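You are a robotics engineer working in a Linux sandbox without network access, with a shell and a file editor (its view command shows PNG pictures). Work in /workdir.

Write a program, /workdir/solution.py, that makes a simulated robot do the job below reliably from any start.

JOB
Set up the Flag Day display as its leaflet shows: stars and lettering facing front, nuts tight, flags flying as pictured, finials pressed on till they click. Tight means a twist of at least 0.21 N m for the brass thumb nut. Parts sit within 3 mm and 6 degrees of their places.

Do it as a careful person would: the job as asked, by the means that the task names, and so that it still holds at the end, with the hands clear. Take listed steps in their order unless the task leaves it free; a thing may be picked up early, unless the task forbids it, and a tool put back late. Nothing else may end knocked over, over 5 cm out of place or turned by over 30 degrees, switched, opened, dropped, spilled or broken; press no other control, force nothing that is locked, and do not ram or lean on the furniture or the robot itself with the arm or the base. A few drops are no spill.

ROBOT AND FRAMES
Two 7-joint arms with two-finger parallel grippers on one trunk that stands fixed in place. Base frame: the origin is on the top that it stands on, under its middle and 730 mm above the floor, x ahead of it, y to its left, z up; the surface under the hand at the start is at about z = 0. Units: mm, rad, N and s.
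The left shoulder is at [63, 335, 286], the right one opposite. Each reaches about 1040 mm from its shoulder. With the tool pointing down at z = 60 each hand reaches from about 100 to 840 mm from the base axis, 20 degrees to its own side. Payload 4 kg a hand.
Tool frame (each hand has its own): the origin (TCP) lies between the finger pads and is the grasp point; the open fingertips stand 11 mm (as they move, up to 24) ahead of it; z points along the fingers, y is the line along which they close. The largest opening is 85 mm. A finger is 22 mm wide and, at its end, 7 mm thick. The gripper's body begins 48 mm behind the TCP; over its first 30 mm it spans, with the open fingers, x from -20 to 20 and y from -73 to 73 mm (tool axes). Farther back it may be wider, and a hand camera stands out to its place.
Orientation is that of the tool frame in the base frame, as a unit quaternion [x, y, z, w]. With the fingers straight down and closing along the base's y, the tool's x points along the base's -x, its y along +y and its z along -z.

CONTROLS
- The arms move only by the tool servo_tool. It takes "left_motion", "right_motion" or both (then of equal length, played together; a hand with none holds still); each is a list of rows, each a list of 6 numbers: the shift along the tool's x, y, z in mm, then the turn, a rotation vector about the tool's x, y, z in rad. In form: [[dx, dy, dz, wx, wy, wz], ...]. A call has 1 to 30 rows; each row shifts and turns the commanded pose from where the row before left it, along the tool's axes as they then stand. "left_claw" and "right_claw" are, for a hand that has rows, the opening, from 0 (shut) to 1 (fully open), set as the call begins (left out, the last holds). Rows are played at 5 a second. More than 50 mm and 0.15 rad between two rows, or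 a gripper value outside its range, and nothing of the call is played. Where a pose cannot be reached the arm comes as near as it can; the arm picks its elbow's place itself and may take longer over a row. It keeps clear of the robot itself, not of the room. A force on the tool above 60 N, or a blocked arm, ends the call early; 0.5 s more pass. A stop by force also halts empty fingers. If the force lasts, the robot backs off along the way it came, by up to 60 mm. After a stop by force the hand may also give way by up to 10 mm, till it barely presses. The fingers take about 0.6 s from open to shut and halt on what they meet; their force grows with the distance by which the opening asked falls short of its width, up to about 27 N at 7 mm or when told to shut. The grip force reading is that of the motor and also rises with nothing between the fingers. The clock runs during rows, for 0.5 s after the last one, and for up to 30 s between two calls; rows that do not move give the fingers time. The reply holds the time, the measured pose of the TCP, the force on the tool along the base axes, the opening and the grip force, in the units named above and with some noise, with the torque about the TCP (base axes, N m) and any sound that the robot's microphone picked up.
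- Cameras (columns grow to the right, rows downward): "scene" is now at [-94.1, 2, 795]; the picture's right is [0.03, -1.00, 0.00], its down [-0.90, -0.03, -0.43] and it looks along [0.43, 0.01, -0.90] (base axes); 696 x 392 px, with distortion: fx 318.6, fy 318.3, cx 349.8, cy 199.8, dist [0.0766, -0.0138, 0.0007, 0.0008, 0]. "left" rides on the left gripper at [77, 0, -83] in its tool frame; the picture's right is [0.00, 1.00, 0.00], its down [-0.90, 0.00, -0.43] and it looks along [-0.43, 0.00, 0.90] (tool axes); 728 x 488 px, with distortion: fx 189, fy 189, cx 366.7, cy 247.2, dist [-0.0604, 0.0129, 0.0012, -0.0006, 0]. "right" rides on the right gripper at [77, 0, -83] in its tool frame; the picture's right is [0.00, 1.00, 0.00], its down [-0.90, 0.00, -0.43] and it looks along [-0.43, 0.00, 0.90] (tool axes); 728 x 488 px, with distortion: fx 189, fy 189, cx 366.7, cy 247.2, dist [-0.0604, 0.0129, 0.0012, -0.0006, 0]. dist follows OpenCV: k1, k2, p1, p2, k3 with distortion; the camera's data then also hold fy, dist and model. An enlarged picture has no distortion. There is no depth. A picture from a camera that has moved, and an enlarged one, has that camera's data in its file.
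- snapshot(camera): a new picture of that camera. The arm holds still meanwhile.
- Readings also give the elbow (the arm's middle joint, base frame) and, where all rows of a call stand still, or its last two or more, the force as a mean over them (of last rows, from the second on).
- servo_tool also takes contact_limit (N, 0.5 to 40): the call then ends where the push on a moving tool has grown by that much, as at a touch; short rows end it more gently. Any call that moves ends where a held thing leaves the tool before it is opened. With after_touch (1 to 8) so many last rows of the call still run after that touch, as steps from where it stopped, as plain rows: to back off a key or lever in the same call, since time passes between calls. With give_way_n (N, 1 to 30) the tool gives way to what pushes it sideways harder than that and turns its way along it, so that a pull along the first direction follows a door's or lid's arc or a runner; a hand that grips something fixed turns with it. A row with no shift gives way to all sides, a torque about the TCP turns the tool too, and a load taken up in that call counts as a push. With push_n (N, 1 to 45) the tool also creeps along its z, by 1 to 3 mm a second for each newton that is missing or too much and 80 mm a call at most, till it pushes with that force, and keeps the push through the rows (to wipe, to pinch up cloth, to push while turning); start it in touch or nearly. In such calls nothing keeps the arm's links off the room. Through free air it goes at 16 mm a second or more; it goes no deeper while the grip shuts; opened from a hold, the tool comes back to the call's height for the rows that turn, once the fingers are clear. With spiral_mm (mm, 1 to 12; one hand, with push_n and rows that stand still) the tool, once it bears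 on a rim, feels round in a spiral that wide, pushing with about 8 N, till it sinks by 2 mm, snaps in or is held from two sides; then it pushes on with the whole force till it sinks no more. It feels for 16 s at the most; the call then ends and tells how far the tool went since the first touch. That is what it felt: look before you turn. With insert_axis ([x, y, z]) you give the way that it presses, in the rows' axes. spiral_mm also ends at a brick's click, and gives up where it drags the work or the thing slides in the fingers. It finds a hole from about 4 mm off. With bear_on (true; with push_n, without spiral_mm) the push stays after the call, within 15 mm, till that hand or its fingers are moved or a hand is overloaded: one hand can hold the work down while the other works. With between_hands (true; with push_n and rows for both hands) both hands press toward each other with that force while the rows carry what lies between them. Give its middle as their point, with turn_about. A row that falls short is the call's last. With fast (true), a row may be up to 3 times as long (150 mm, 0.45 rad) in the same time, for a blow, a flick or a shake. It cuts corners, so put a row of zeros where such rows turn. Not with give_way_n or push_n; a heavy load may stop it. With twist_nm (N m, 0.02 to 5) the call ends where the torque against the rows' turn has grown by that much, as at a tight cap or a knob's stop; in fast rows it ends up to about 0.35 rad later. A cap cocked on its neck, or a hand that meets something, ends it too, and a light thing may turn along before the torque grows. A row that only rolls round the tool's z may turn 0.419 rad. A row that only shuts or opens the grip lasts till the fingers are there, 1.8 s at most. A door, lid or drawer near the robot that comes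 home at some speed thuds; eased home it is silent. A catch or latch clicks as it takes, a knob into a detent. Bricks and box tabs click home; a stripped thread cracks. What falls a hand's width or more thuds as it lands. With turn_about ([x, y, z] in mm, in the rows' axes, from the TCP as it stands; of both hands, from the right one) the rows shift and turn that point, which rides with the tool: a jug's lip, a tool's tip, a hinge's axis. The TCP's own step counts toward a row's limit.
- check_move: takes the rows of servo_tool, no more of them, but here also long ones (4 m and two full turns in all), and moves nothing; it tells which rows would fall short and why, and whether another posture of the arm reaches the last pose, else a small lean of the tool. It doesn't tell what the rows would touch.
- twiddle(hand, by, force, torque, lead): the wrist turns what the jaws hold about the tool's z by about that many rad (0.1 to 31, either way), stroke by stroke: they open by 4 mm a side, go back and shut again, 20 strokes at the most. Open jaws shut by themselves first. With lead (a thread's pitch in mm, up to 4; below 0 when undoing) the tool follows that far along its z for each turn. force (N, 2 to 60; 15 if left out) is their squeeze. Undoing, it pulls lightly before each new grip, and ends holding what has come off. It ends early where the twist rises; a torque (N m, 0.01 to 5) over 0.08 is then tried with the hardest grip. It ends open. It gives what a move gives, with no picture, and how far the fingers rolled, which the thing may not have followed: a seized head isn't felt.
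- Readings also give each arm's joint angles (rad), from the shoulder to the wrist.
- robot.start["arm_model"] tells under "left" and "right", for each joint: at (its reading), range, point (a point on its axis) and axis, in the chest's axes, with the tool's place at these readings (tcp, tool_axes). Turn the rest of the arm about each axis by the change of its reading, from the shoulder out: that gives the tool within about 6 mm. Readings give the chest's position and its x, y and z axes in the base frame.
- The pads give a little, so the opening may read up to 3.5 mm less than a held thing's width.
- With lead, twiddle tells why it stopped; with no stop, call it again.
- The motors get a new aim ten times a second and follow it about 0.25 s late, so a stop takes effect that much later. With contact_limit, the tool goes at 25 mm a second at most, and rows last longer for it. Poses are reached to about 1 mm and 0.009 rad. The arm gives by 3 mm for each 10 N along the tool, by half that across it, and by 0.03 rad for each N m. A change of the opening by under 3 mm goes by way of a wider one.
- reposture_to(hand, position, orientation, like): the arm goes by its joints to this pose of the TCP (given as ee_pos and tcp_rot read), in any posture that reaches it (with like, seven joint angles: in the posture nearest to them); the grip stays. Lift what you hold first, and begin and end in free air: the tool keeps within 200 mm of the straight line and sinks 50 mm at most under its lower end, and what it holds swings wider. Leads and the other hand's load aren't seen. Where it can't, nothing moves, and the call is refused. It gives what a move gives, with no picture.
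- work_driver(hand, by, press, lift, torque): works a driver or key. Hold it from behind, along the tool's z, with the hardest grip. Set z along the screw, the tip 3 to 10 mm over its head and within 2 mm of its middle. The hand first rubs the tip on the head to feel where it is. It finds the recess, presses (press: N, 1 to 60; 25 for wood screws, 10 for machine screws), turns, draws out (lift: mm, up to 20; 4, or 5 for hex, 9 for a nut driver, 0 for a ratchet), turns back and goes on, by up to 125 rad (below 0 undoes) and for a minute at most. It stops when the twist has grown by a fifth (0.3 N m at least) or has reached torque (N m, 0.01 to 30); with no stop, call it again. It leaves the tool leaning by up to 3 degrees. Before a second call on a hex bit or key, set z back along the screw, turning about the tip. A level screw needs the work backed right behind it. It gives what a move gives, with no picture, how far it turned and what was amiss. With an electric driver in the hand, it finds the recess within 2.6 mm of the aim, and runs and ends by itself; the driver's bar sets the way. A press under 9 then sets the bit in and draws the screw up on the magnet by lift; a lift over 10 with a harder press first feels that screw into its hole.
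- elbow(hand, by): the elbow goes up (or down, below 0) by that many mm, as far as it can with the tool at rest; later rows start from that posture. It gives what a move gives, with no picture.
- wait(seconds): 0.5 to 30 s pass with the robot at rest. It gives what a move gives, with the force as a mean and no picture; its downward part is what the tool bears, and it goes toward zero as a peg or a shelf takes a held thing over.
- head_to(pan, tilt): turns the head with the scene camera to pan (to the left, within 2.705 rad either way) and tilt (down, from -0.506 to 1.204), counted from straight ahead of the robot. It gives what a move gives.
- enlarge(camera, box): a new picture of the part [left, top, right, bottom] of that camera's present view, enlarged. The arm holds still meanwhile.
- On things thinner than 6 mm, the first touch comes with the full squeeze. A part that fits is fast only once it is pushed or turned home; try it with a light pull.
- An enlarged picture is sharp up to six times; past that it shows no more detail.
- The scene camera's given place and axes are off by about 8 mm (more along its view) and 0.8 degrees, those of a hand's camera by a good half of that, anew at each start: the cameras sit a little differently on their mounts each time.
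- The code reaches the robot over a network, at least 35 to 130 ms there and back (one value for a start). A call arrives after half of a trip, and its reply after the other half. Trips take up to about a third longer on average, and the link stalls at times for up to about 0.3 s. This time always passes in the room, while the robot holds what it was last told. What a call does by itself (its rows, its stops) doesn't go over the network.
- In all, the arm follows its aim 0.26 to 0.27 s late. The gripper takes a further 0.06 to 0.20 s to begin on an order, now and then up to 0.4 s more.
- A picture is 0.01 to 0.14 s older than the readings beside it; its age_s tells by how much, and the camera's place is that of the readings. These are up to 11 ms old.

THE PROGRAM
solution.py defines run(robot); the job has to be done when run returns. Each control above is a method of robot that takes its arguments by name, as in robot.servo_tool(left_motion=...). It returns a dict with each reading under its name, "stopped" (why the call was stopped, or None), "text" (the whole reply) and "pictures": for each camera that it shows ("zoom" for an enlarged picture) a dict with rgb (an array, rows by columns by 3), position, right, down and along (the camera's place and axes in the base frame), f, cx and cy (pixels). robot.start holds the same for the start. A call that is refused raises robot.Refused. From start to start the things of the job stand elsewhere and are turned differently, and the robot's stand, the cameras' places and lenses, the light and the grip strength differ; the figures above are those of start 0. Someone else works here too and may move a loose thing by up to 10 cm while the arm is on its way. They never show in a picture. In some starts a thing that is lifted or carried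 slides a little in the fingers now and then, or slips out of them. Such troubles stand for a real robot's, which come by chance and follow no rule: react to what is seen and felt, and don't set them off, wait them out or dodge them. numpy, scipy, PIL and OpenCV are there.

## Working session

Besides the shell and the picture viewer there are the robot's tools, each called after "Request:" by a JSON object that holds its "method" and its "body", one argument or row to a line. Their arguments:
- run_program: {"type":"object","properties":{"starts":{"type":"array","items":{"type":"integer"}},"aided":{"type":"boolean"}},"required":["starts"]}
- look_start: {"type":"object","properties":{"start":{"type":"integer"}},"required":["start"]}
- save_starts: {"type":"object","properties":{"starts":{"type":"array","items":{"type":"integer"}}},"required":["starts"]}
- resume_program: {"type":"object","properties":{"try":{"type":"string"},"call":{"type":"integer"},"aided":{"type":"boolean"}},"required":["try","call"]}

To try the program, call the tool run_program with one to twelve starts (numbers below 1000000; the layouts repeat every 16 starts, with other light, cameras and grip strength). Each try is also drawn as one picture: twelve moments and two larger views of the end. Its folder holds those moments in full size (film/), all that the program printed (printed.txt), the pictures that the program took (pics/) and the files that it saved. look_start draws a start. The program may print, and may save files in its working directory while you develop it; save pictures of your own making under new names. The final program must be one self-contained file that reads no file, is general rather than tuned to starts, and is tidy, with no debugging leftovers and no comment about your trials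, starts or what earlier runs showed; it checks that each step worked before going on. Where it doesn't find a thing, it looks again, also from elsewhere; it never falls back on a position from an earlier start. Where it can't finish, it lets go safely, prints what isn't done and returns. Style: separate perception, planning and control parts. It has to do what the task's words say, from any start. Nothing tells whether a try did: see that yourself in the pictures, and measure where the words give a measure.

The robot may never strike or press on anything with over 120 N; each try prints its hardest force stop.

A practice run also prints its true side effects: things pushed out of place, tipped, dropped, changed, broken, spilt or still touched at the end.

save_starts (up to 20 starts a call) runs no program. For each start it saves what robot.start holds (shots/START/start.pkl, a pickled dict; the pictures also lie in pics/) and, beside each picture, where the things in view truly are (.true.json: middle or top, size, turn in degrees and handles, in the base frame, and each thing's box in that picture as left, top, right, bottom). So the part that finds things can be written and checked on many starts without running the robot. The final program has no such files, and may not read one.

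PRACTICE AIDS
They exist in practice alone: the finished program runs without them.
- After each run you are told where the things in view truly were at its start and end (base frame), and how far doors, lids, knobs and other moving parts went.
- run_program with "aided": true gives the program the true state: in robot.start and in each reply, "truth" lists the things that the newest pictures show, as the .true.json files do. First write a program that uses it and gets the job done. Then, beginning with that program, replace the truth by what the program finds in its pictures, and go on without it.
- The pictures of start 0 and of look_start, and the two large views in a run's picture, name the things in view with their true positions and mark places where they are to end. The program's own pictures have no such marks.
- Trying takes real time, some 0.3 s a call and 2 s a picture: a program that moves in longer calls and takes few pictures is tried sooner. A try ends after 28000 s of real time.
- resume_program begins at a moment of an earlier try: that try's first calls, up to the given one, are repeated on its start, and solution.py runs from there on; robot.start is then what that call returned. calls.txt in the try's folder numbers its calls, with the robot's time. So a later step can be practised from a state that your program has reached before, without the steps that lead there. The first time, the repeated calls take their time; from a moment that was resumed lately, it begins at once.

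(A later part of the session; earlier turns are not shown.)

```bash
cd /workdir; cat src/a_models.py | sed -n 1,380p
```

```text
"""Sets up the Flag Day display in the order of its leaflet.

Parts of this file: geometry, models of the kit, perception, planning, control, the job.
Lengths are in mm and angles in rad; a pose is a 4 x 4 matrix, in the base frame unless said otherwise.
"""
from contextlib import suppress
from dataclasses import dataclass, field, replace
from functools import cached_property
from itertools import product

import cv2
import numpy as np
from scipy.optimize import linear_sum_assignment
from scipy.spatial.transform import Rotation

# ======================================================================================
# Geometry
# ======================================================================================

X, Y, Z = np.eye(3)
DEG = np.pi / 180
LEVEL = np.eye(4)


def frame(position=(0, 0, 0), rotation=np.eye(3)):
    pose = np.eye(4)
    pose[:3, :3], pose[:3, 3] = rotation, position
    return pose


def shift(x=0.0, y=0.0, z=0.0):
    return frame((x, y, z))


def turn(vector):
    return frame(rotation=cv2.Rodrigues(np.asarray(vector, float))[0])


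def nudge(twist):
    """The pose for three shifts and a rotation vector."""
    return shift(*twist[:3]) @ turn(twist[3:6])


def inverse(pose):
    return frame(-pose[:3, :3].T @ pose[:3, 3], pose[:3, :3].T)


def carry(pose, points):
    return np.asarray(points, float) @ pose[:3, :3].T + pose[:3, 3]


def carry_each(poses, points):
    """The points as each of the poses carries them: an array of poses by points by 3."""
    return points @ poses[:, :3, :3].transpose(0, 2, 1) + poses[:, None, :3, 3]


def rotation_vector(pose):
    return Rotation.from_matrix(pose[:3, :3]).as_rotvec()


def angle_between(a, b):
    return np.linalg.norm(rotation_vector(inverse(a) @ b))


def distance(a, b):
    return np.linalg.norm(a[:3, 3] - b[:3, 3])


def blend(a, b, share):
    """The pose at that share of the straight way from a to b."""
    rotation = (a @ turn(share * rotation_vector(inverse(a) @ b)))[:3, :3]
    return frame(a[:3, 3] + share * (b[:3, 3] - a[:3, 3]), rotation)


def from_axes(position, axes):
    left, _, right = np.linalg.svd(np.transpose(axes))
    return frame(position, left @ right)


def on_table(x, y, yaw=0.0):
    return shift(x, y) @ turn(yaw * Z)


def heading(pose):
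    return np.arctan2(pose[1, 0], pose[0, 0])


def upright(pose):
    return pose[2, 2] > 0.65


def unit(vector):
    return vector / (np.linalg.norm(vector, axis=-1, keepdims=True) + 1e-12)


@dataclass(eq=False)
class Box:
    pose: np.ndarray
    half: np.ndarray

    @staticmethod
    def spanning(xs, ys, zs):
        ends = np.array([xs, ys, zs], float)
        return Box(frame(ends.mean(axis=1)), np.abs(ends[:, 1] - ends[:, 0]) / 2)

    @staticmethod
    def along(start, end, radius):
        """The box around a link."""
        axis = unit(end - start)
        side = unit(np.cross(axis, (0.01, 1.0, 0.0)))
        pose = from_axes((start + end) / 2, (side, np.cross(axis, side), axis))
        return Box(pose, radius + Z * np.linalg.norm(end - start) / 2)

    def moved(self, pose):
        return type(self)(pose @ self.pose, self.half)

    def corners(self):
        return carry(self.pose, np.array(list(product((-1, 1), repeat=3))) * self.half)

    def gaps(self, points):
        """How far the points lie outside the box; below zero inside it."""
        return signed_length(np.abs(carry(inverse(self.pose), points)) - self.half)

    def crossing(self, eye, points):
        """At which shares of the way from the eye to each point the ray enters and leaves the box."""
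        back = inverse(self.pose)
        start = carry(back, eye)
        ray = carry(back, points) - start + 1e-9
        a, b = (-self.half - start) / ray, (self.half - start) / ray
        return np.minimum(a, b).max(axis=1), np.minimum(np.maximum(a, b).min(axis=1), 0.995)

    def hides(self, eye, points):
        enter, leave = self.crossing(eye, points)
        return (0 < enter) & (enter < leave)


class Drum(Box):
    """The cylinder about y that fits into the box."""

    def gaps(self, points):
        local = carry(inverse(self.pose), points)
        beyond = np.stack([np.hypot(local[..., 0], local[..., 2]), np.abs(local[..., 1])], axis=-1) - self.half[:2]
        return signed_length(beyond)

    def hides(self, eye, points):
        shares = np.linspace(*self.crossing(eye, points), 12, axis=1)
        inside = self.gaps(eye + shares[..., None] * (points - eye)[:, None]) < 0
        return super().hides(eye, points) & inside.any(axis=1)


def signed_length(beyond):
    return np.linalg.norm(np.maximum(beyond, 0), axis=-1) + np.minimum(beyond.max(axis=-1), 0)


def ring(radius, z=0.0, count=36):
    angle = np.linspace(0, 2 * np.pi, count, endpoint=False)
    return np.c_[radius * np.cos(angle), radius * np.sin(angle), np.full(count, z)]


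def oblong(dx, dy):
    return np.array([(-dx, -dy, 0), (dx, -dy, 0), (dx, dy, 0), (-dx, dy, 0)], float)


def lathe(*profile, count=36):
    """The points of a convex body of revolution, from (z, radius) pairs."""
    return np.vstack([ring(radius, z, count) for z, radius in profile])


def block(xs, ys, zs):
    return Box.spanning(xs, ys, zs).corners()


def balls(radius, xs, ys, zs):
    return np.array([(*centre, radius) for centre in product(xs, ys, zs)], float)


# ======================================================================================
# Models of the kit, the room and the hand
# A part's origin is the middle of its underside; x runs to the display's right, y to its back.
# ======================================================================================

FOOT_TOP, PLINTH_HEIGHT, EAR_HEIGHT, DOME_RADIUS = 17.8, 12.0, 14.0, 64.0
STUD_X, STUD_Y, STUD_TOP, STUD_HOLE = 98.0, 12.0, 54.0, 3.65
SLOT_Y, SLOT_HALF, SLOT_DEPTH = -40.0, (50.6, 3.3), 12.0
PLAQUE_HALF, PLAQUE_HEIGHT, HOLDER_FLOOR, HOLDER_TOP = 50.0, 42.0, 5.0, 16.0
NUT_HEIGHT, THREAD_LENGTH, THREAD_PITCH, TIGHT = 14.0, 7.3, 1.0, 0.21
FINIAL_HEIGHT, FINIAL_SOCKET = 34.0, 10.0
TIPPED = 0.15       # a finial that leans more than this towards one finger is held by its neck
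STAFF_RADIUS, SOCKET_RADIUS, SOCKET_DEPTH, RACK_FLOOR, RACK_TOP = 4.0, 4.2, 30.0, 10.0, 36.0
STAFF_LENGTH = {"white": 180.0, "blue": 165.0, "red": 150.0}
BANNER_LENGTH, BANNER_HEIGHT, BANNER_DROP = 74.0, 48.0, 16.0
SAG = 2 * DEG       # a flag leans this much towards its banner, in the rack and in its socket
RACK_PITCH, RACK_ORDER = 56.0, ("white", "blue", "blue", "red", "red")
LEAFLET_HALF, LEAFLET_SLANT, LEAFLET_LEAN = 210.0, 297.0, 25 * DEG
LEAFLET_TO_WALL = 205.0     # at the least, since its prop stands between them

# The arch's sockets in the leaflet's order: staff colour, lean to the right, y. Banners fly to the side they lean to.
SOCKETS = [("white", 0.0, 15.0), ("blue", 22 * DEG, 0.0), ("blue", -22 * DEG, 0.0),
           ("red", 44 * DEG, -15.0), ("red", -44 * DEG, -15.0)]


def socket_mouth(lean, y):
    """A socket's mouth in the arch's frame, with z out of the socket and x the way its banner flies."""
    return shift(y=y) @ turn(lean * Y) @ shift(z=DOME_RADIUS) @ turn((np.pi if lean < 0 else 0.0) * Z)


def sagged(pose, pivot):
    """A flag's pose once it has leant over about that height of its staff."""
    return pose @ shift(z=pivot) @ turn(SAG * Y) @ shift(z=-pivot)


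def finial_seat(colour):
    """Where a finial sits, in the frame of the flag of that colour."""
    return shift(z=STAFF_LENGTH[colour] - FINIAL_SOCKET)


def rack_slot(number, yaw=0.0):
    """Where a flag stands in the rack, turned by yaw. The rack's origin is under the middle of the first staff, and its x is
    the way the banners fly as the kit is laid out."""
    hole = shift(-87 * SAG, -number * RACK_PITCH, RACK_FLOOR)
    return sagged(hole @ turn(yaw * Z), (RACK_TOP - RACK_FLOOR) / 2)


@dataclass(eq=False)
class Shape:
    """What a kind of thing looks like and how much room it takes, in its own frame."""
    name: str
    colour: str
    pieces: list                                    # convex point sets that make up its outline
    boxes: list                                     # its bulk as an obstacle
    balls: np.ndarray = None                        # its bulk when carried
    holes: list = field(default_factory=list)       # rims of dark holes, anticlockwise seen from outside
    creases: list = field(default_factory=list)     # rims of faces that show within the outline, likewise
    falls: list = field(default_factory=list)       # how else it can lie on the table; the nearest to standing first
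    period: float = 2 * np.pi                       # the turn about z after which its outline repeats

    @cached_property
    def points(self):
        return np.vstack(self.pieces)

    @cached_property
    def middle(self):
        return (self.points.min(axis=0) + self.points.max(axis=0)) / 2

    @cached_property
    def reach(self):
        return np.linalg.norm(self.points - self.middle, axis=1).max()

    @property
    def height(self):
        return self.points[:, 2].max()


def foot_shape():
    slot, top = oblong(*SLOT_HALF) + (0, SLOT_Y, FOOT_TOP), oblong(125, 55) + (0, 0, FOOT_TOP)
    studs = [Box.spanning((x - 3, x + 3), (STUD_Y - 3, STUD_Y + 3), (FOOT_TOP, STUD_TOP)) for x in (-STUD_X, STUD_X)]
    body = Box.spanning((-125, 125), (-55, 55), (0, FOOT_TOP))
    return Shape("foot", "iron", [body.corners()], [body] + studs, holes=[slot], creases=[top], period=np.pi)


def stud_holes(z):
    return [ring(STUD_HOLE, z) + (x, 0, 0) for x in (-STUD_X, STUD_X)]


def plinth_shape():
    body = Box.spanning((-116, 116), (-29, 29), (0, PLINTH_HEIGHT))
    return Shape("plinth", "red", [body.corners()], [body], balls(7, np.linspace(-110, 110, 15), (-23, 0, 23), [7]),
                 stud_holes(PLINTH_HEIGHT), period=np.pi)


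def arch_shape():
    angle = np.linspace(0, np.pi, 41)
    dome = np.array([(DOME_RADIUS * np.cos(a), y, DOME_RADIUS * np.sin(a)) for a in angle for y in (-27, 27)])
    ears = Box.spanning((-112, 112), (-18, 18), (0, EAR_HEIGHT))
    drum = Drum(np.eye(4), np.array([DOME_RADIUS, 27, DOME_RADIUS]))
    sockets = [carry(socket_mouth(lean, y), ring(SOCKET_RADIUS, -1.8)) for _, lean, y in SOCKETS]
    bulk = np.vstack([balls(8, np.linspace(-105, 105, 15), (-11, 11), [8]), balls(14, (-48, -16, 16, 48), (-14, 14), [15]),
                      balls(24, (-20, 20), [0], [38])])
    return Shape("arch", "blue", [dome, ears.corners()], [ears, drum], bulk, stud_holes(EAR_HEIGHT) + sockets,
                 period=np.pi)


def nut_shape():
    wheel = carry(turn(15 * DEG * Z), lathe((3.3, 14), (NUT_HEIGHT - 0.3, 14), (NUT_HEIGHT, 13.7), count=12))
    falls = [shift(z=13.7) @ turn(90 * DEG * Y), shift(z=NUT_HEIGHT) @ turn(np.pi * Y)]
    return Shape("nut", "gold", [wheel, lathe((0, 8), (3.3, 8), count=24)], [Box.spanning((-12, 12), (-12, 12), (0, NUT_HEIGHT))],
                 balls(7, (-6, 6), (-6, 6), [7]), falls=falls, period=30 * DEG)


def plaque_shape(hidden=0.0):
    """The plaque, or what shows of it above that height. Its corners are a little rounded."""
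    body = Box.spanning((-PLAQUE_HALF, PLAQUE_HALF), (-3, 3), (hidden, PLAQUE_HEIGHT))
    outline = np.vstack([block((-PLAQUE_HALF + x, PLAQUE_HALF - x), (-3, 3), (hidden + z, PLAQUE_HEIGHT)) for x, z in ((0, 1), (1, 0))])
    on_end = [shift(z=PLAQUE_HALF) @ turn(sense * 90 * DEG * Y) for sense in (1, -1)]
    flat = [shift(z=3) @ turn(sense * 90 * DEG * X) for sense in (1, -1)]
    return Shape("plaque", "white", [outline], [body], balls(4, np.linspace(-46, 46, 9), [0], (4, 21, 38)),
                 creases=[oblong(PLAQUE_HALF, 3) + PLAQUE_HEIGHT * Z], falls=on_end + flat, period=np.pi)


def flag_shape(colour):
    top, r = STAFF_LENGTH[colour], STAFF_RADIUS
    staff = lathe((0, 2.45), (0.4, 3.2), (1.5, r), (top - 1.5, r), (top - 0.4, 3.2), (top, 2.45))
    low, high = top - BANNER_DROP - BANNER_HEIGHT, top - BANNER_DROP
    boxes = [Box.spanning((-r, r), (-r, r), (0, top)), Box.spanning((r, r + BANNER_LENGTH), (-1, 1), (low, high))]
    bulk = np.vstack([balls(r, [0], [0], np.linspace(r, top - r, 16)),
                      balls(4, np.linspace(12, BANNER_LENGTH, 6), [0], np.linspace(low + 4, high - 4, 4))])
    flat = [shift(z=r) @ turn(sense * 90 * DEG * X) @ shift(-20, 0, -top / 2) for sense in (1, -1)]
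    return Shape(colour + " flag", colour, [staff], boxes, bulk, creases=[ring(2.45, top)], falls=flat)


def finial_shape():
    pieces = [lathe((0, 7.5), (13.5, 7.5), (15, 5.5)),
              lathe((16, 5.5), (18, 7.3), (20, 8.0), (23, 7.4), (27, 5.4), (31, 3.1), (FINIAL_HEIGHT, 1.0))]
    return Shape("finial", "gold", pieces, [Box.spanning((-7, 7), (-7, 7), (0, FINIAL_HEIGHT))],
                 balls(7, [0], [0], (7, 17, 27)), falls=[shift(z=7.5) @ turn(88.6 * DEG * Y)], period=0.0)


def leaflet_shape():
    sheet = Box.spanning((-LEAFLET_HALF, LEAFLET_HALF), (0, 3), (0, LEAFLET_SLANT)).moved(turn(-LEAFLET_LEAN * X))
    prop = Box.spanning((-LEAFLET_HALF, LEAFLET_HALF), (70, 190), (0, 150))
    return Shape("leaflet", "white", [sheet.corners()], [sheet, prop])


FOOT, PLINTH, ARCH, NUT, FINIAL, LEAFLET = (make() for make in (foot_shape, plinth_shape, arch_shape, nut_shape,
                                                                finial_shape, leaflet_shape))
PLAQUE, PLAQUE_IN_HOLDER = plaque_shape(), plaque_shape(HOLDER_TOP - HOLDER_FLOOR)
FLAGS = {colour: flag_shape(colour) for colour in STAFF_LENGTH}

KIT = {PLINTH: 1, ARCH: 1, NUT: 2, PLAQUE: 1, FINIAL: 5} | {shape: RACK_ORDER.count(colour) for colour, shape in FLAGS.items()}


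def standing(shape):
    """What shows of a part as the kit is laid out, and its pose over the table."""
    return (PLAQUE_IN_HOLDER, shift(z=HOLDER_FLOOR)) if shape is PLAQUE else (shape, LEVEL)


def ways_to_lie(shape):
    return [standing(shape)] + [(shape, rest) for rest in shape.falls]


RACK = Box.spanning((-27, 21), (-4 * RACK_PITCH - 33, 33), (0, RACK_TOP))
HOLDER = Box.spanning((-62, 62), (-18, 18), (0, HOLDER_TOP + 3))

TOOL_DOWN = turn(np.pi * Y)
FULL_OPENING, WRIST_BACK, CAMERA_AT = 85.0, 309.0, (77.0, 0.0, -83.0)
TRUNK = [Box.spanning((-50, 50), (-50, 50), (0, 45)), Box.spanning((-110, 92), (-27, 27), (60, 112)),
         Box.spanning((-18, 18), (-18, 18), (0, 720)).moved(shift(-8, 0, 110) @ turn(-16 * DEG * Y)),
         Box.spanning((-220, -50), (-70, 70), (740, 900))]


def fingertip(opening):
    """How far the fingertips stand ahead of the TCP."""
    return np.interp(opening, (0, 15, 29, 45, 59, 72, 85), (24.3, 24.4, 23.7, 21.8, 19.0, 15.5, 11.0))


def hand_balls(opening):
    """The bulk of the gripper with its cameras, in the tool frame."""
    tip, y = fingertip(opening), opening / 2

    def pair(radius, xs, side, zs):
        return balls(radius, xs, (-side, side), zs)

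    return np.vstack([pair(3.5, (-7.5, 0, 7.5), y + 3.5, [tip - 3.5]), pair(6, (-5, 5), y + 6, (tip - 11, tip - 21, tip - 31)),
                      pair(9, (-4, 4), y + 19, [tip - 48]), pair(9, (-9, 9), y + 4, [tip - 50]),
                      pair(13, [0], 31 + 0.65 * y, [tip - 65]), pair(14, [0], 45 + y / 3, [-68]), pair(21, [0], 14, [-69]),
                      pair(17, [-42], 10, (-93, -114)), pair(25, [81], 8, [-101]), pair(27, [55], 26, [-160]),
                      balls(41, [0], [0], (-108, -140))])


def hand_boxes(opening):
    """What the hand hides from its own camera, in the tool frame."""
    tip, y = fingertip(opening), opening / 2
    boxes = [Box.spanning((-21, 21), (-45, 45), (-85, -48))]
    for side in (-1, 1):
        boxes.append(Box.spanning((-12, 12), (side * (y + 0.3), side * (y + 13)), (tip - 40, tip + 0.7)))
        boxes.append(Box.spanning((-19, 19), (side * (y + 0.3), side * (y + 40)), (-80, tip - 33)))
    return boxes
```

```bash
cd /workdir; sed -n 1,420p src/b_perception.py
```

```text
# ======================================================================================
# Perception
# ======================================================================================

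def ramp(value, off, on):
    return np.clip((value - off) / (on - off), 0, 1)


# Colour classes, from the logarithms of red/green, blue/green and brightness relative to the table's wood.
COLOURS = {
    "gold": lambda r, b, light: ramp(b + np.minimum(r, 0) - np.clip(light, 0, 0.2), -0.33, -0.55) * ramp(np.abs(r - 0.15), 0.55, 0.35),
    "red": lambda r, b, light: ramp(r, 0.35, 0.65),
    "blue": lambda r, b, light: ramp(b, 0.4, 0.6) * ramp(r, 0.2, 0.05) * ramp(light, 0.1, -0.2),
    "iron": lambda r, b, light: ramp(b, 0.05, 0.18) * ramp(b, 0.6, 0.45) * ramp(np.abs(r + 0.15), 0.35, 0.2)
    * ramp(light, -0.2, -0.45),
    "white": lambda r, b, light: ramp(b - r, 0.06, 0.2) * ramp(b, 0.5, 0.38) * ramp(light, -0.7, -0.45)
    * ramp(r, -0.45, -0.3),
}


class View:
    """A picture as a pinhole camera sees it, with that camera's pose."""

    def __init__(self, picture, pose):
        self.rgb, self.pose = np.ascontiguousarray(picture["rgb"]), pose
        self.f, self.centre = picture["f"], np.array([picture["cx"], picture["cy"]])
        if "dist" in picture:
            lens = np.array([[self.f, 0, picture["cx"]], [0, picture["fy"], picture["cy"]], [0, 0, 1]])
            flat = np.array([[self.f, 0, picture["cx"]], [0, self.f, picture["cy"]], [0, 0, 1]])
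            self.rgb = cv2.undistort(self.rgb, lens, np.asarray(picture["dist"], float), None, flat)
        self.size = np.array(self.rgb.shape[1::-1])
        self.smooth = cv2.GaussianBlur(self.rgb.astype(np.float32), (0, 0), 0.8)
        self.wood = None        # the table's colour in this camera
        self.tool = None        # the tool's pose, for a hand camera
        self.screens = []       # boxes that hide what lies behind them
        self._classes = {}

    @property
    def eye(self):
        return self.pose[:3, 3]

    def pinhole(self, local):
        return local[..., :2] / np.maximum(local[..., 2:], 1.0) * self.f + self.centre

    def project(self, points):
        return self.pinhole(carry(inverse(self.pose), points))

    def depth(self, points):
        return carry(inverse(self.pose), points)[..., 2]

    def ground(self, pixel, z):
        """The point at height z that the pixel shows."""
        ray = self.pose[:3, :3] @ np.append((np.asarray(pixel) - self.centre) / self.f, 1.0)
        return self.eye + ray * (z - self.eye[2]) / min(ray[2], -1e-3)

    def within(self, pixels, border=3):
        return ((pixels >= border) & (pixels < self.size - 1 - border)).all(axis=-1)

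    def shows(self, points):
        shown = self.within(self.project(points)) & (self.depth(points) > 10)
        for box in self.screens:
            shown &= ~box.hides(self.eye, points)
        return shown

    def tints(self):
        logs = np.log((self.smooth + 3) / (self.wood + 3)).astype(np.float32)
        return logs[..., 0] - logs[..., 1], logs[..., 2] - logs[..., 1], logs[..., 1]

    def likeness(self, colour):
        if colour not in self._classes:
            self._classes[colour] = COLOURS[colour](*self.tints()).astype(np.float32)
        return self._classes[colour]

    def evidence(self, colour):
        """+1 where a pixel has the colour, -1 where it has not, 0 where the view is blocked."""
        signed = 2 * self.likeness(colour) - 1
        for box in self.screens:
            if self.depth(box.corners()).min() > 5:
                paint(signed, [self.project(box.corners())], 0.0)
        return signed


def sample(image, pixels):
    pixels = np.asarray(pixels, np.float32)
    grid = pixels.reshape(-1, pixels.shape[-2], 2)
    values = cv2.remap(image, grid, None, cv2.INTER_LINEAR, borderMode=cv2.BORDER_CONSTANT)
    return values.reshape(pixels.shape[:-1] + image.shape[2:])


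def paint(image, pixel_sets, value):
    for pixels in pixel_sets:
        hull = cv2.convexHull(np.clip(pixels * 8, -3e5, 3e5).round().astype(np.int32))
        cv2.fillConvexPoly(image, hull, value, shift=3)
    return image


def wood_colour(view):
    """The table's colour: the median of the wood-like pixels in front of the robot."""
    points = np.array(list(product(range(120, 560, 8), range(-350, 350, 8), [0])), float)
    colours = sample(view.smooth, view.project(points[view.shows(points)])) + 1
    red, blue = np.log(colours[:, 0] / colours[:, 1]), np.log(colours[:, 2] / colours[:, 1])
    warmth = np.where((colours[:, 1] > 45) & (red < 0.6), red - blue, 0.0)
    typical = np.percentile(warmth, 75)
    return np.median(colours[np.abs(warmth - typical) < 0.08], axis=0)


# ---- Fitting a shape's edges to pictures ----

def walk(corners, pixels, spacing):
    """Points and directions along a closed polygon, about that many pixels apart."""
    lengths = np.minimum(np.linalg.norm(np.roll(pixels, -1, axis=0) - pixels, axis=1), 1500.0)
    ends = np.cumsum(lengths)
    marks = np.linspace(0, ends[-1], max(20, int(ends[-1] / spacing)), endpoint=False) + 0.01 * ends[-1]
    marks %= ends[-1] + 1e-9
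    side = np.minimum(np.searchsorted(ends, marks), len(ends) - 1)
    steps = (np.roll(corners, -1, axis=0) - corners)[side]
    share = 1 - (ends[side] - marks) / (lengths[side] + 1e-9)
    return corners[side] + steps * np.clip(share, 0, 1)[:, None], unit(steps)


OUTLINE, HOLE, CREASE = range(3)
STRONG = 12     # a step in colour that counts as an edge whatever the colours are


def visible_edges(shape, local, view):
    """Points on the shape's edges in its own frame, their outward directions in the picture, and their kinds.
    local is the shape's pose in the camera's frame."""
    def pixels_of(points):
        return view.pinhole(carry(local, points))

    def dots(loop, kind):
        points, along = walk(loop, pixels_of(loop), 5.0)
        tangent = unit(pixels_of(points + 0.05 * along) - pixels_of(points))
        winding = np.sign(cv2.contourArea(pixels_of(loop).astype(np.float32), oriented=True))
        normals = winding * np.c_[tangent[:, 1], -tangent[:, 0]]
        keep = (kind == HOLE) | ((sample(cover, pixels_of(points) + 2.5 * normals) < 60) == (kind == OUTLINE))
        return points[keep], normals[keep], np.full(keep.sum(), kind)

    def facing(rim):
        return unit(np.cross(rim[1] - rim[0], rim[2] - rim[1])) @ unit(inverse(local)[:3, 3] - rim[0])

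    loops = [piece[cv2.convexHull(pixels_of(piece).astype(np.float32), returnPoints=False).ravel()] for piece in shape.pieces]
    cover = paint(np.zeros(view.size[::-1], np.uint8), [pixels_of(loop) for loop in loops], 255)
    found = [dots(loop, OUTLINE) for loop in loops] + [dots(rim, HOLE) for rim in shape.holes if facing(rim) > 0.6]
    found += [dots(rim, CREASE) for rim in shape.creases if facing(rim) > 0.2]
    points, normals, kinds = (np.concatenate(column) for column in zip(*found))
    shown = view.shows(carry(view.pose @ local, points))
    return points[shown], normals[shown], kinds[shown]


def find_edges(view, colour, pixels, normals, kinds, reach, fringe):
    """For each pixel, how far along its normal the picture's edge lies, and whether there is one.
    Colours are judged fringe pixels to either side of the edge, since shiny things mirror their background near it."""
    offsets, kinds = np.arange(-reach - 3, reach + 3.01, 0.5), kinds[:, None]
    line = pixels[:, None] + offsets[None, :, None] * normals[:, None]
    across = np.c_[-normals[:, 1], normals[:, 0]][:, None]
    profile = sum(sample(view.smooth, line + k * across) for k in (-1.2, 0, 1.2)) / 3
    inside, outside = (sample(view.likeness(colour), line[:, 6:-6] + k * normals[:, None]) for k in (-fringe, fringe))
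    change = profile[:, 4:] - profile[:, :-4]
    slope = np.where(kinds == HOLE, np.maximum(change.sum(axis=2), 0) / np.sqrt(3), np.linalg.norm(change, axis=2))
    middle = slope[:, 4:-4]
    peak = (middle >= slope[:, 3:-5]) & (middle >= slope[:, 5:-3]) & (middle > 4)
    fitting = np.choose(kinds, [(0.1 + inside) * (1.15 - outside), 1 / (1 + profile[:, :-12].mean(axis=2) / 15), 0.5 + inside])
    score = peak * np.sqrt(middle) * fitting * np.exp(-0.5 * (offsets[6:-6] / (0.8 * reach)) ** 2)
    rows, best = np.arange(len(pixels)), score.argmax(axis=1)
    before, at, after = (slope[rows, best + 4 + k] for k in (-2, 0, 2))
    fine = np.clip(0.5 * (before - after) / np.minimum(before - 2 * at + after, -1e-6), -0.5, 0.5)
    sure = (kinds != OUTLINE) | (inside > 0.2) | (middle > STRONG)
    return offsets[6:-6][best] + fine, (sure & (score > 0))[rows, best]


def swung(pose, axes, turns):
    """The pose, turned in several ways about the x and y of the axes."""
    moves = np.tile(np.eye(4), (len(turns), 1, 1))
    moves[:, :3, :3] = Rotation.from_rotvec(np.c_[turns, np.zeros(len(turns))]).as_matrix()
    return axes @ moves @ inverse(axes) @ pose


def edge_scores(shape, view, guess, poses):
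    """For each of these poses near the guess, how well the shape's edges lie on those of the picture, from 0 to 1."""
    points, normals, _ = visible_edges(shape, inverse(view.pose) @ guess, view)
    if len(points) < 8:
        return np.zeros(len(poses))
    pixels = view.project(carry_each(poses, points))
    across = normals * max(1.0, 0.25 * view.f / np.median(view.depth(carry(guess, points))))
    along = across[:, ::-1] * (-1, 1)
    steps, slants = (np.linalg.norm(sample(view.smooth, pixels + way) - sample(view.smooth, pixels - way), axis=2) for way in (across, along))
    strength = np.maximum(steps - slants, 0) * view.within(pixels, 6)
    weights = 1 / (3 + (normals @ normals.T > 0.85).sum(axis=1))      # a long straight edge tells no more than a short one
    return strength / (strength + 8) @ weights / weights.sum()


def disc(radius, pitch):
    spots = np.array(list(product(np.arange(-radius, radius + 1e-6, pitch), repeat=2)))
    return spots[np.linalg.norm(spots, axis=1) <= radius]


@dataclass(eq=False)
class Fit:
    values: np.ndarray          # the fitted parameters
    spread: np.ndarray          # their standard errors
    count: int = 0              # the number of points on the visible outline that the pictures confirm
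    total: int = 0              # the number of all its points
    weakest: float = 0.0        # the confirmed share of its least confirmed side
    pose: np.ndarray = None

    @property
    def support(self):
        return self.count / max(self.total, 1)

    @property
    def score(self):
        return 2 * self.count - self.total

    def holds(self, support=0.6, weakest=0.0):
        return self.support >= support and self.weakest >= weakest and self.count >= 15


def weakest_side(normals, confirmed):
    """The least share of confirmed points among the four sides of an outline."""
    angles = np.arctan2(normals[:, 1], normals[:, 0])
    sides = np.round((angles - np.angle(np.exp(4j * angles).sum()) / 4) / (np.pi / 2)).astype(int) % 4
    return min((confirmed[sides == side].mean() for side in range(4) if np.sum(sides == side) >= 3), default=0.0)


@dataclass(eq=False)
class Edges:
    """A shape's visible edge points and where one picture shows them."""
    view: View
    points: np.ndarray
    normals: np.ndarray
    kinds: np.ndarray
    seen_at: np.ndarray
    found: np.ndarray
    tolerance: np.ndarray

    def misses(self, local):
        return ((self.view.pinhole(carry(local, self.points)) - self.seen_at) * self.normals).sum(axis=1)


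def match_edges(shape, local, view, reach):
    points, normals, kinds = visible_edges(shape, local, view)
    if not len(points):
        return None
    placed = carry(local, points)
    pixels, per_mm = view.pinhole(placed), view.f / np.median(placed[:, 2])
    span = int(np.clip(max(reach, 0.7) * per_mm, 3, 70))
    offset, found = find_edges(view, shape.colour, pixels, normals, kinds, span, max(3.0, 0.9 * per_mm))
    return Edges(view, points, normals, kinds, pixels + offset[:, None] * normals, found, np.full(len(points), span / 6))


def align(shape, views, local_pose, sigma, reach):
    """Finds the parameters for which the shape's edges meet those of the pictures.
    local_pose(values, view) is the shape's pose in the camera's frame; sigma is each parameter's prior spread, and
    reach is how many mm the edges may be off at first."""
    def gather(name):
        return np.concatenate([getattr(edges, name) for edges in matches])

    def misses(trial):
        return np.concatenate([edges.misses(local_pose(trial, edges.view)) for edges in matches])

    sigma = np.asarray(sigma, float)
    free, values = np.flatnonzero(sigma), np.zeros(len(sigma))
    for share in (1.0, 1.0, 0.5, 0.25, 0.0, 0.0, 0.0):
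        matches = [edges for view in views if (edges := match_edges(shape, local_pose(values, view), view, share * reach))]
        if not matches or gather("found").sum() < 8:
            return Fit(values, sigma)
        found, tolerance, on_outline = gather("found"), gather("tolerance"), gather("kinds") == OUTLINE
        errors = misses(values)
        slopes = [(misses(values + 1e-4 * sigma * np.eye(len(sigma))[k]) - errors) / 1e-4 for k in free]
        slopes, swell = np.transpose(slopes + [0.5 * on_outline]), 0.0      # blur makes a whole outline swell or shrink
        for loosen in (4, 2, 1, 1, 1):
            weights = found / (1 + (errors / (loosen * tolerance)) ** 2) / (2 * tolerance) ** 2
            normal = slopes.T @ (slopes * weights[:, None]) + np.eye(len(free) + 1)
            step = -np.linalg.solve(normal, slopes.T @ (weights * errors) + np.append(values[free] / sigma[free], swell))
            values[free] += step[:-1] * sigma[free]
            errors, swell = errors + slopes @ step, swell + step[-1]
    spread = sigma.copy()
    spread[free] *= np.sqrt(np.diag(np.linalg.inv(normal)))[:-1]
    confirmed = (found & (np.abs(errors) < 3 * tolerance))[on_outline]
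    return Fit(values, spread, int(confirmed.sum()), len(confirmed), weakest_side(gather("normals")[on_outline], confirmed))


def fit_pose(shape, views, guess, axes, sigma, reach):
    """Refines a pose by shifts along and turns about the given axes."""
    rest = inverse(axes) @ guess
    fit = align(shape, views, lambda values, view: inverse(view.pose) @ axes @ nudge(values) @ rest, sigma, reach)
    fit.pose = axes @ nudge(fit.values) @ rest
    return fit


def fit_on_table(shape, views, guess, reach):
    spin = 0.3 if shape.period or guess[2, 2] < 0.9 else 0.0
    return fit_pose(shape, views, guess, frame(guess[:3, 3]), (30, 30, 0, 0, 0, spin), reach)


def grip_axes(view, part, pads):
    """Axes at the middle of the pads: y along the closing line, z along the part's (or its x, if it is held by its top and bottom)."""
    closing = view.tool[:3, 1]
    along = part[:3, 2] if abs(closing @ part[:3, 2]) < 0.7 else part[:3, 0]
    return from_axes(pads, (np.cross(closing, along), closing, along))


def fit_held(shape, view, guess, pads, slide, pivot, reach=6):
    """A part between the fingers, which may have slid along its own z and pivoted about the pads by about that much."""
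    sigma = (2, 0.7, slide, 0.01, pivot, 0.2 if shape is NUT else 0.005)
    return fit_pose(shape, [view], guess, grip_axes(view, guess, pads), sigma, reach)


def colour_breaks(view, poses):
    """For a staff in each of these poses, the greatest step in colour along the middle of its lower end (if that shows)."""
    near_rim = STAFF_RADIUS * unit(carry(inverse(poses[0]), view.eye) * (1, 1, 0)) + 1.5 * Z
    ends = carry_each(poses, near_rim[None])
    rays = unit(ends - view.eye)
    line = ends + np.arange(1.0, 16, 0.5)[:, None] * unit(np.cross(rays, np.cross(poses[:, None, :3, 2], rays)))
    shown = view.shows(line.reshape(-1, 3)).reshape(len(poses), -1)
    steps = np.linalg.norm(np.diff(sample(view.smooth, view.project(line)), axis=1), axis=2)
    return np.where(shown[:, 5], (steps[:, :-4] * np.logical_and.accumulate(shown, axis=1)[:, 5:]).max(axis=1), np.inf)


def locate_held_staff(shape, view, guess, pads, swing=35.0):
    """A staff between the fingers, by its lower end, which may have swung that far and must not be mistaken for the rim
    of a hole behind it."""
    axes, length = frame(pads, view.tool[:3, :3]), np.linalg.norm(guess[:3, 3] - pads)
    asides, swings = np.arange(-2.4, 2.5, 0.4), np.arange(-swing, swing, 0.35)
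    poses = swung(guess, axes, np.array(list(product(asides, swings))) / length).reshape(len(asides), -1, 4, 4)
    tolls = 0.3 * ramp(colour_breaks(view, poses[len(asides) // 2]), 5, 20) + 0.1 * np.tanh(np.abs(swings) / 12)
    scores = edge_scores(shape, view, guess, poses.reshape(-1, 4, 4)) - np.tile(tolls, len(asides))
    start = poses.reshape(-1, 4, 4)[scores.argmax()] if view.shows(guess[None, :3, 3])[0] else guess
    return fit_held(shape, view, start, pads, 0.1, 0.01, 0)


def locate_held_plaque(view, guess, pads):
    """The plaque between the fingers. It is seen edge-on, so only its two ends tell how it has slid and pivoted."""
    axes = grip_axes(view, guess, pads)
    centred = fit_pose(PLAQUE, [view], guess, axes, (0, 0.7, 0, 0.01, 0, 0.005), 2).pose
    moves = np.array(list(product(np.arange(-14, 14, 0.4), np.arange(-0.3, 0.3, 0.008))))
    poses = swung(centred, axes, np.outer(moves[:, 1], (0, 1)))
    poses[:, :3, 3] += np.outer(moves[:, 0], axes[:3, 2])
    tolls = 0.12 * np.tanh(np.linalg.norm(moves / (12, 0.15), axis=1))
    start = poses[(edge_scores(PLAQUE, view, centred, poses) - tolls).argmax()]
    return fit_pose(PLAQUE, [view], start, axes, (0.5, 0.3, 0.5, 0.005, 0.01, 0.003), 0)


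def locate_tipped_finial(view, pads):
    """A finial that has slid down till one fingertip caught in its neck and tipped it sideways."""
    bulb = frame(pads, view.tool[:3, :3])
    starts = [bulb @ nudge((0, 0, slide, roll, pivot, 0)) @ TOOL_DOWN @ shift(z=-20)
              for slide, roll, pivot in product((0, 8), (-0.33, 0.33), (-0.7, -0.35, 0, 0.35))]
    fits = [fit_pose(FINIAL, [view], start, start @ shift(z=20), (4, 1, 4, 0.15, 0.15, 0), 5) for start in starts]
    return max(fits, key=lambda fit: fit.score * (abs(fit.pose[:3, 2] @ view.tool[:3, 1]) > TIPPED))


def locate_held(shape, view, guess, pads, slide):
    """A part between the fingers, which may have moved far from the guess, or not at all."""
    def merit(fit):
        return fit.support + 0.2 * fit.weakest + 0.002 * fit.count - 0.2 * angle_between(guess, fit.pose)

    if shape is PLAQUE and abs(view.tool[:3, 1] @ guess[:3, 1]) > 0.7:
        return locate_held_plaque(view, guess, pads)
    axes, extent = frame(pads, view.tool[:3, :3]), np.linalg.norm(carry(guess, shape.points) - pads, axis=1).max()
    firm, fit = fit_held(shape, view, guess, pads, 0.1, 0.02), fit_held(shape, view, guess, pads, slide, 0.06)
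    if not (firm.holds(0.75) or fit.holds(0.75)):
        pivots = np.arange(0, 0.9, min(10 / extent, 0.25))
        moves = [nudge((x, 0, z, 0, pivot, 0)) for pivot in {*pivots, *-pivots} for x, z in product((0, -8, 8), (0, 8))]
        fit = max((fit_held(shape, view, axes @ move @ inverse(axes) @ guess, pads, slide, 0.06) for move in moves), key=merit)
    if shape is FINIAL and not firm.holds(0.8):
        tipped = locate_tipped_finial(view, pads)
        if tipped.holds(0.8) and tipped.score > max(firm.score, fit.score):
            return tipped
    near = abs((inverse(guess) @ fit.pose)[2, 3]) < 1.8 and guess[:3, 2] @ fit.pose[:3, 2] > np.cos(0.06)
    return firm if firm.support > fit.support - (0.1 if near or shape is FINIAL else 0.03) else fit


def locate_seated(shape, view, seat):
    """A part that should be in its seat, but may stand higher or askew."""
    spin = 0.2 * (shape is NUT)
    home = fit_pose(shape, [view], seat, seat, (0.6, 0.6, 0.5, 0.01, 0.01, spin), 1.5)
    fit = fit_pose(shape, [view], seat, seat, (0.6, 0.6, 5, 0.02, 0.08 if shape is PLAQUE else 0.02, spin), 6)
    return home if home.holds(fit.support - 0.03, fit.weakest - 0.2) else fit


def fit_mount(views, mount, foot):
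    """The camera's true place on the hand and the foot's pose, from pictures of the foot taken from several sides."""
    def local_pose(values, view):
        return inverse(view.tool @ mount @ nudge(values[6:])) @ foot @ nudge(values)

    fit = align(FOOT, views, local_pose, (30, 30, 0, 0, 0, 0.2, 10, 10, 10, 0.03, 0.03, 0.03), 14)
    fit.pose = foot @ nudge(fit.values)
    return fit, mount @ nudge(fit.values[6:])


def search_mount(views, mount, feet):
    """The best fit_mount from several starts, since the foot's upper and lower edges can be mixed up."""
    results = []
    for way, foot in product((0 * X, X, -X, Y, -Y, Z, -Z), feet):
        results.append(fit_mount(views, mount @ frame(8 * way), foot))
        if results[-1][0].holds(0.96):
            break
    return max(results, key=lambda result: result[0].score)


# ---- Finding things whose place is not known ----

def match_outline(view, signed, shape, pose):
    """Slides the shape's outline over the evidence near that pose.
    Returns the best pose, how many pixels it explains, and how well it is filled and set off from its surroundings."""
    for _ in range(2):
        outlines = [view.project(carry(pose, piece)) for piece in shape.pieces]
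        low, high = np.vstack(outlines).min(axis=0), np.vstack(outlines).max(axis=0)
        zoom, rim, slack = 72 / (high - low).max(), 6, 34
        size = np.ceil((high - low) * zoom).astype(int) + 2 * rim + 1
        body = paint(np.zeros(size[::-1], np.float32), [(points - low) * zoom + rim for points in outlines], 1.0)
        halo = cv2.dilate(body, np.ones((2 * rim + 1,) * 2)) - cv2.dilate(body, np.ones((5, 5)))
        warp = np.c_[zoom * np.eye(2), rim + slack - zoom * low]
        patch = cv2.warpAffine(signed, warp, tuple(int(n) for n in size + 2 * slack))
        filled, around = (cv2.matchTemplate(patch, kernel / max(kernel.sum(), 1), cv2.TM_CCORR) for kernel in (body, halo))
        row, column = np.unravel_index((filled - 0.5 * around).argmax(), filled.shape)
```

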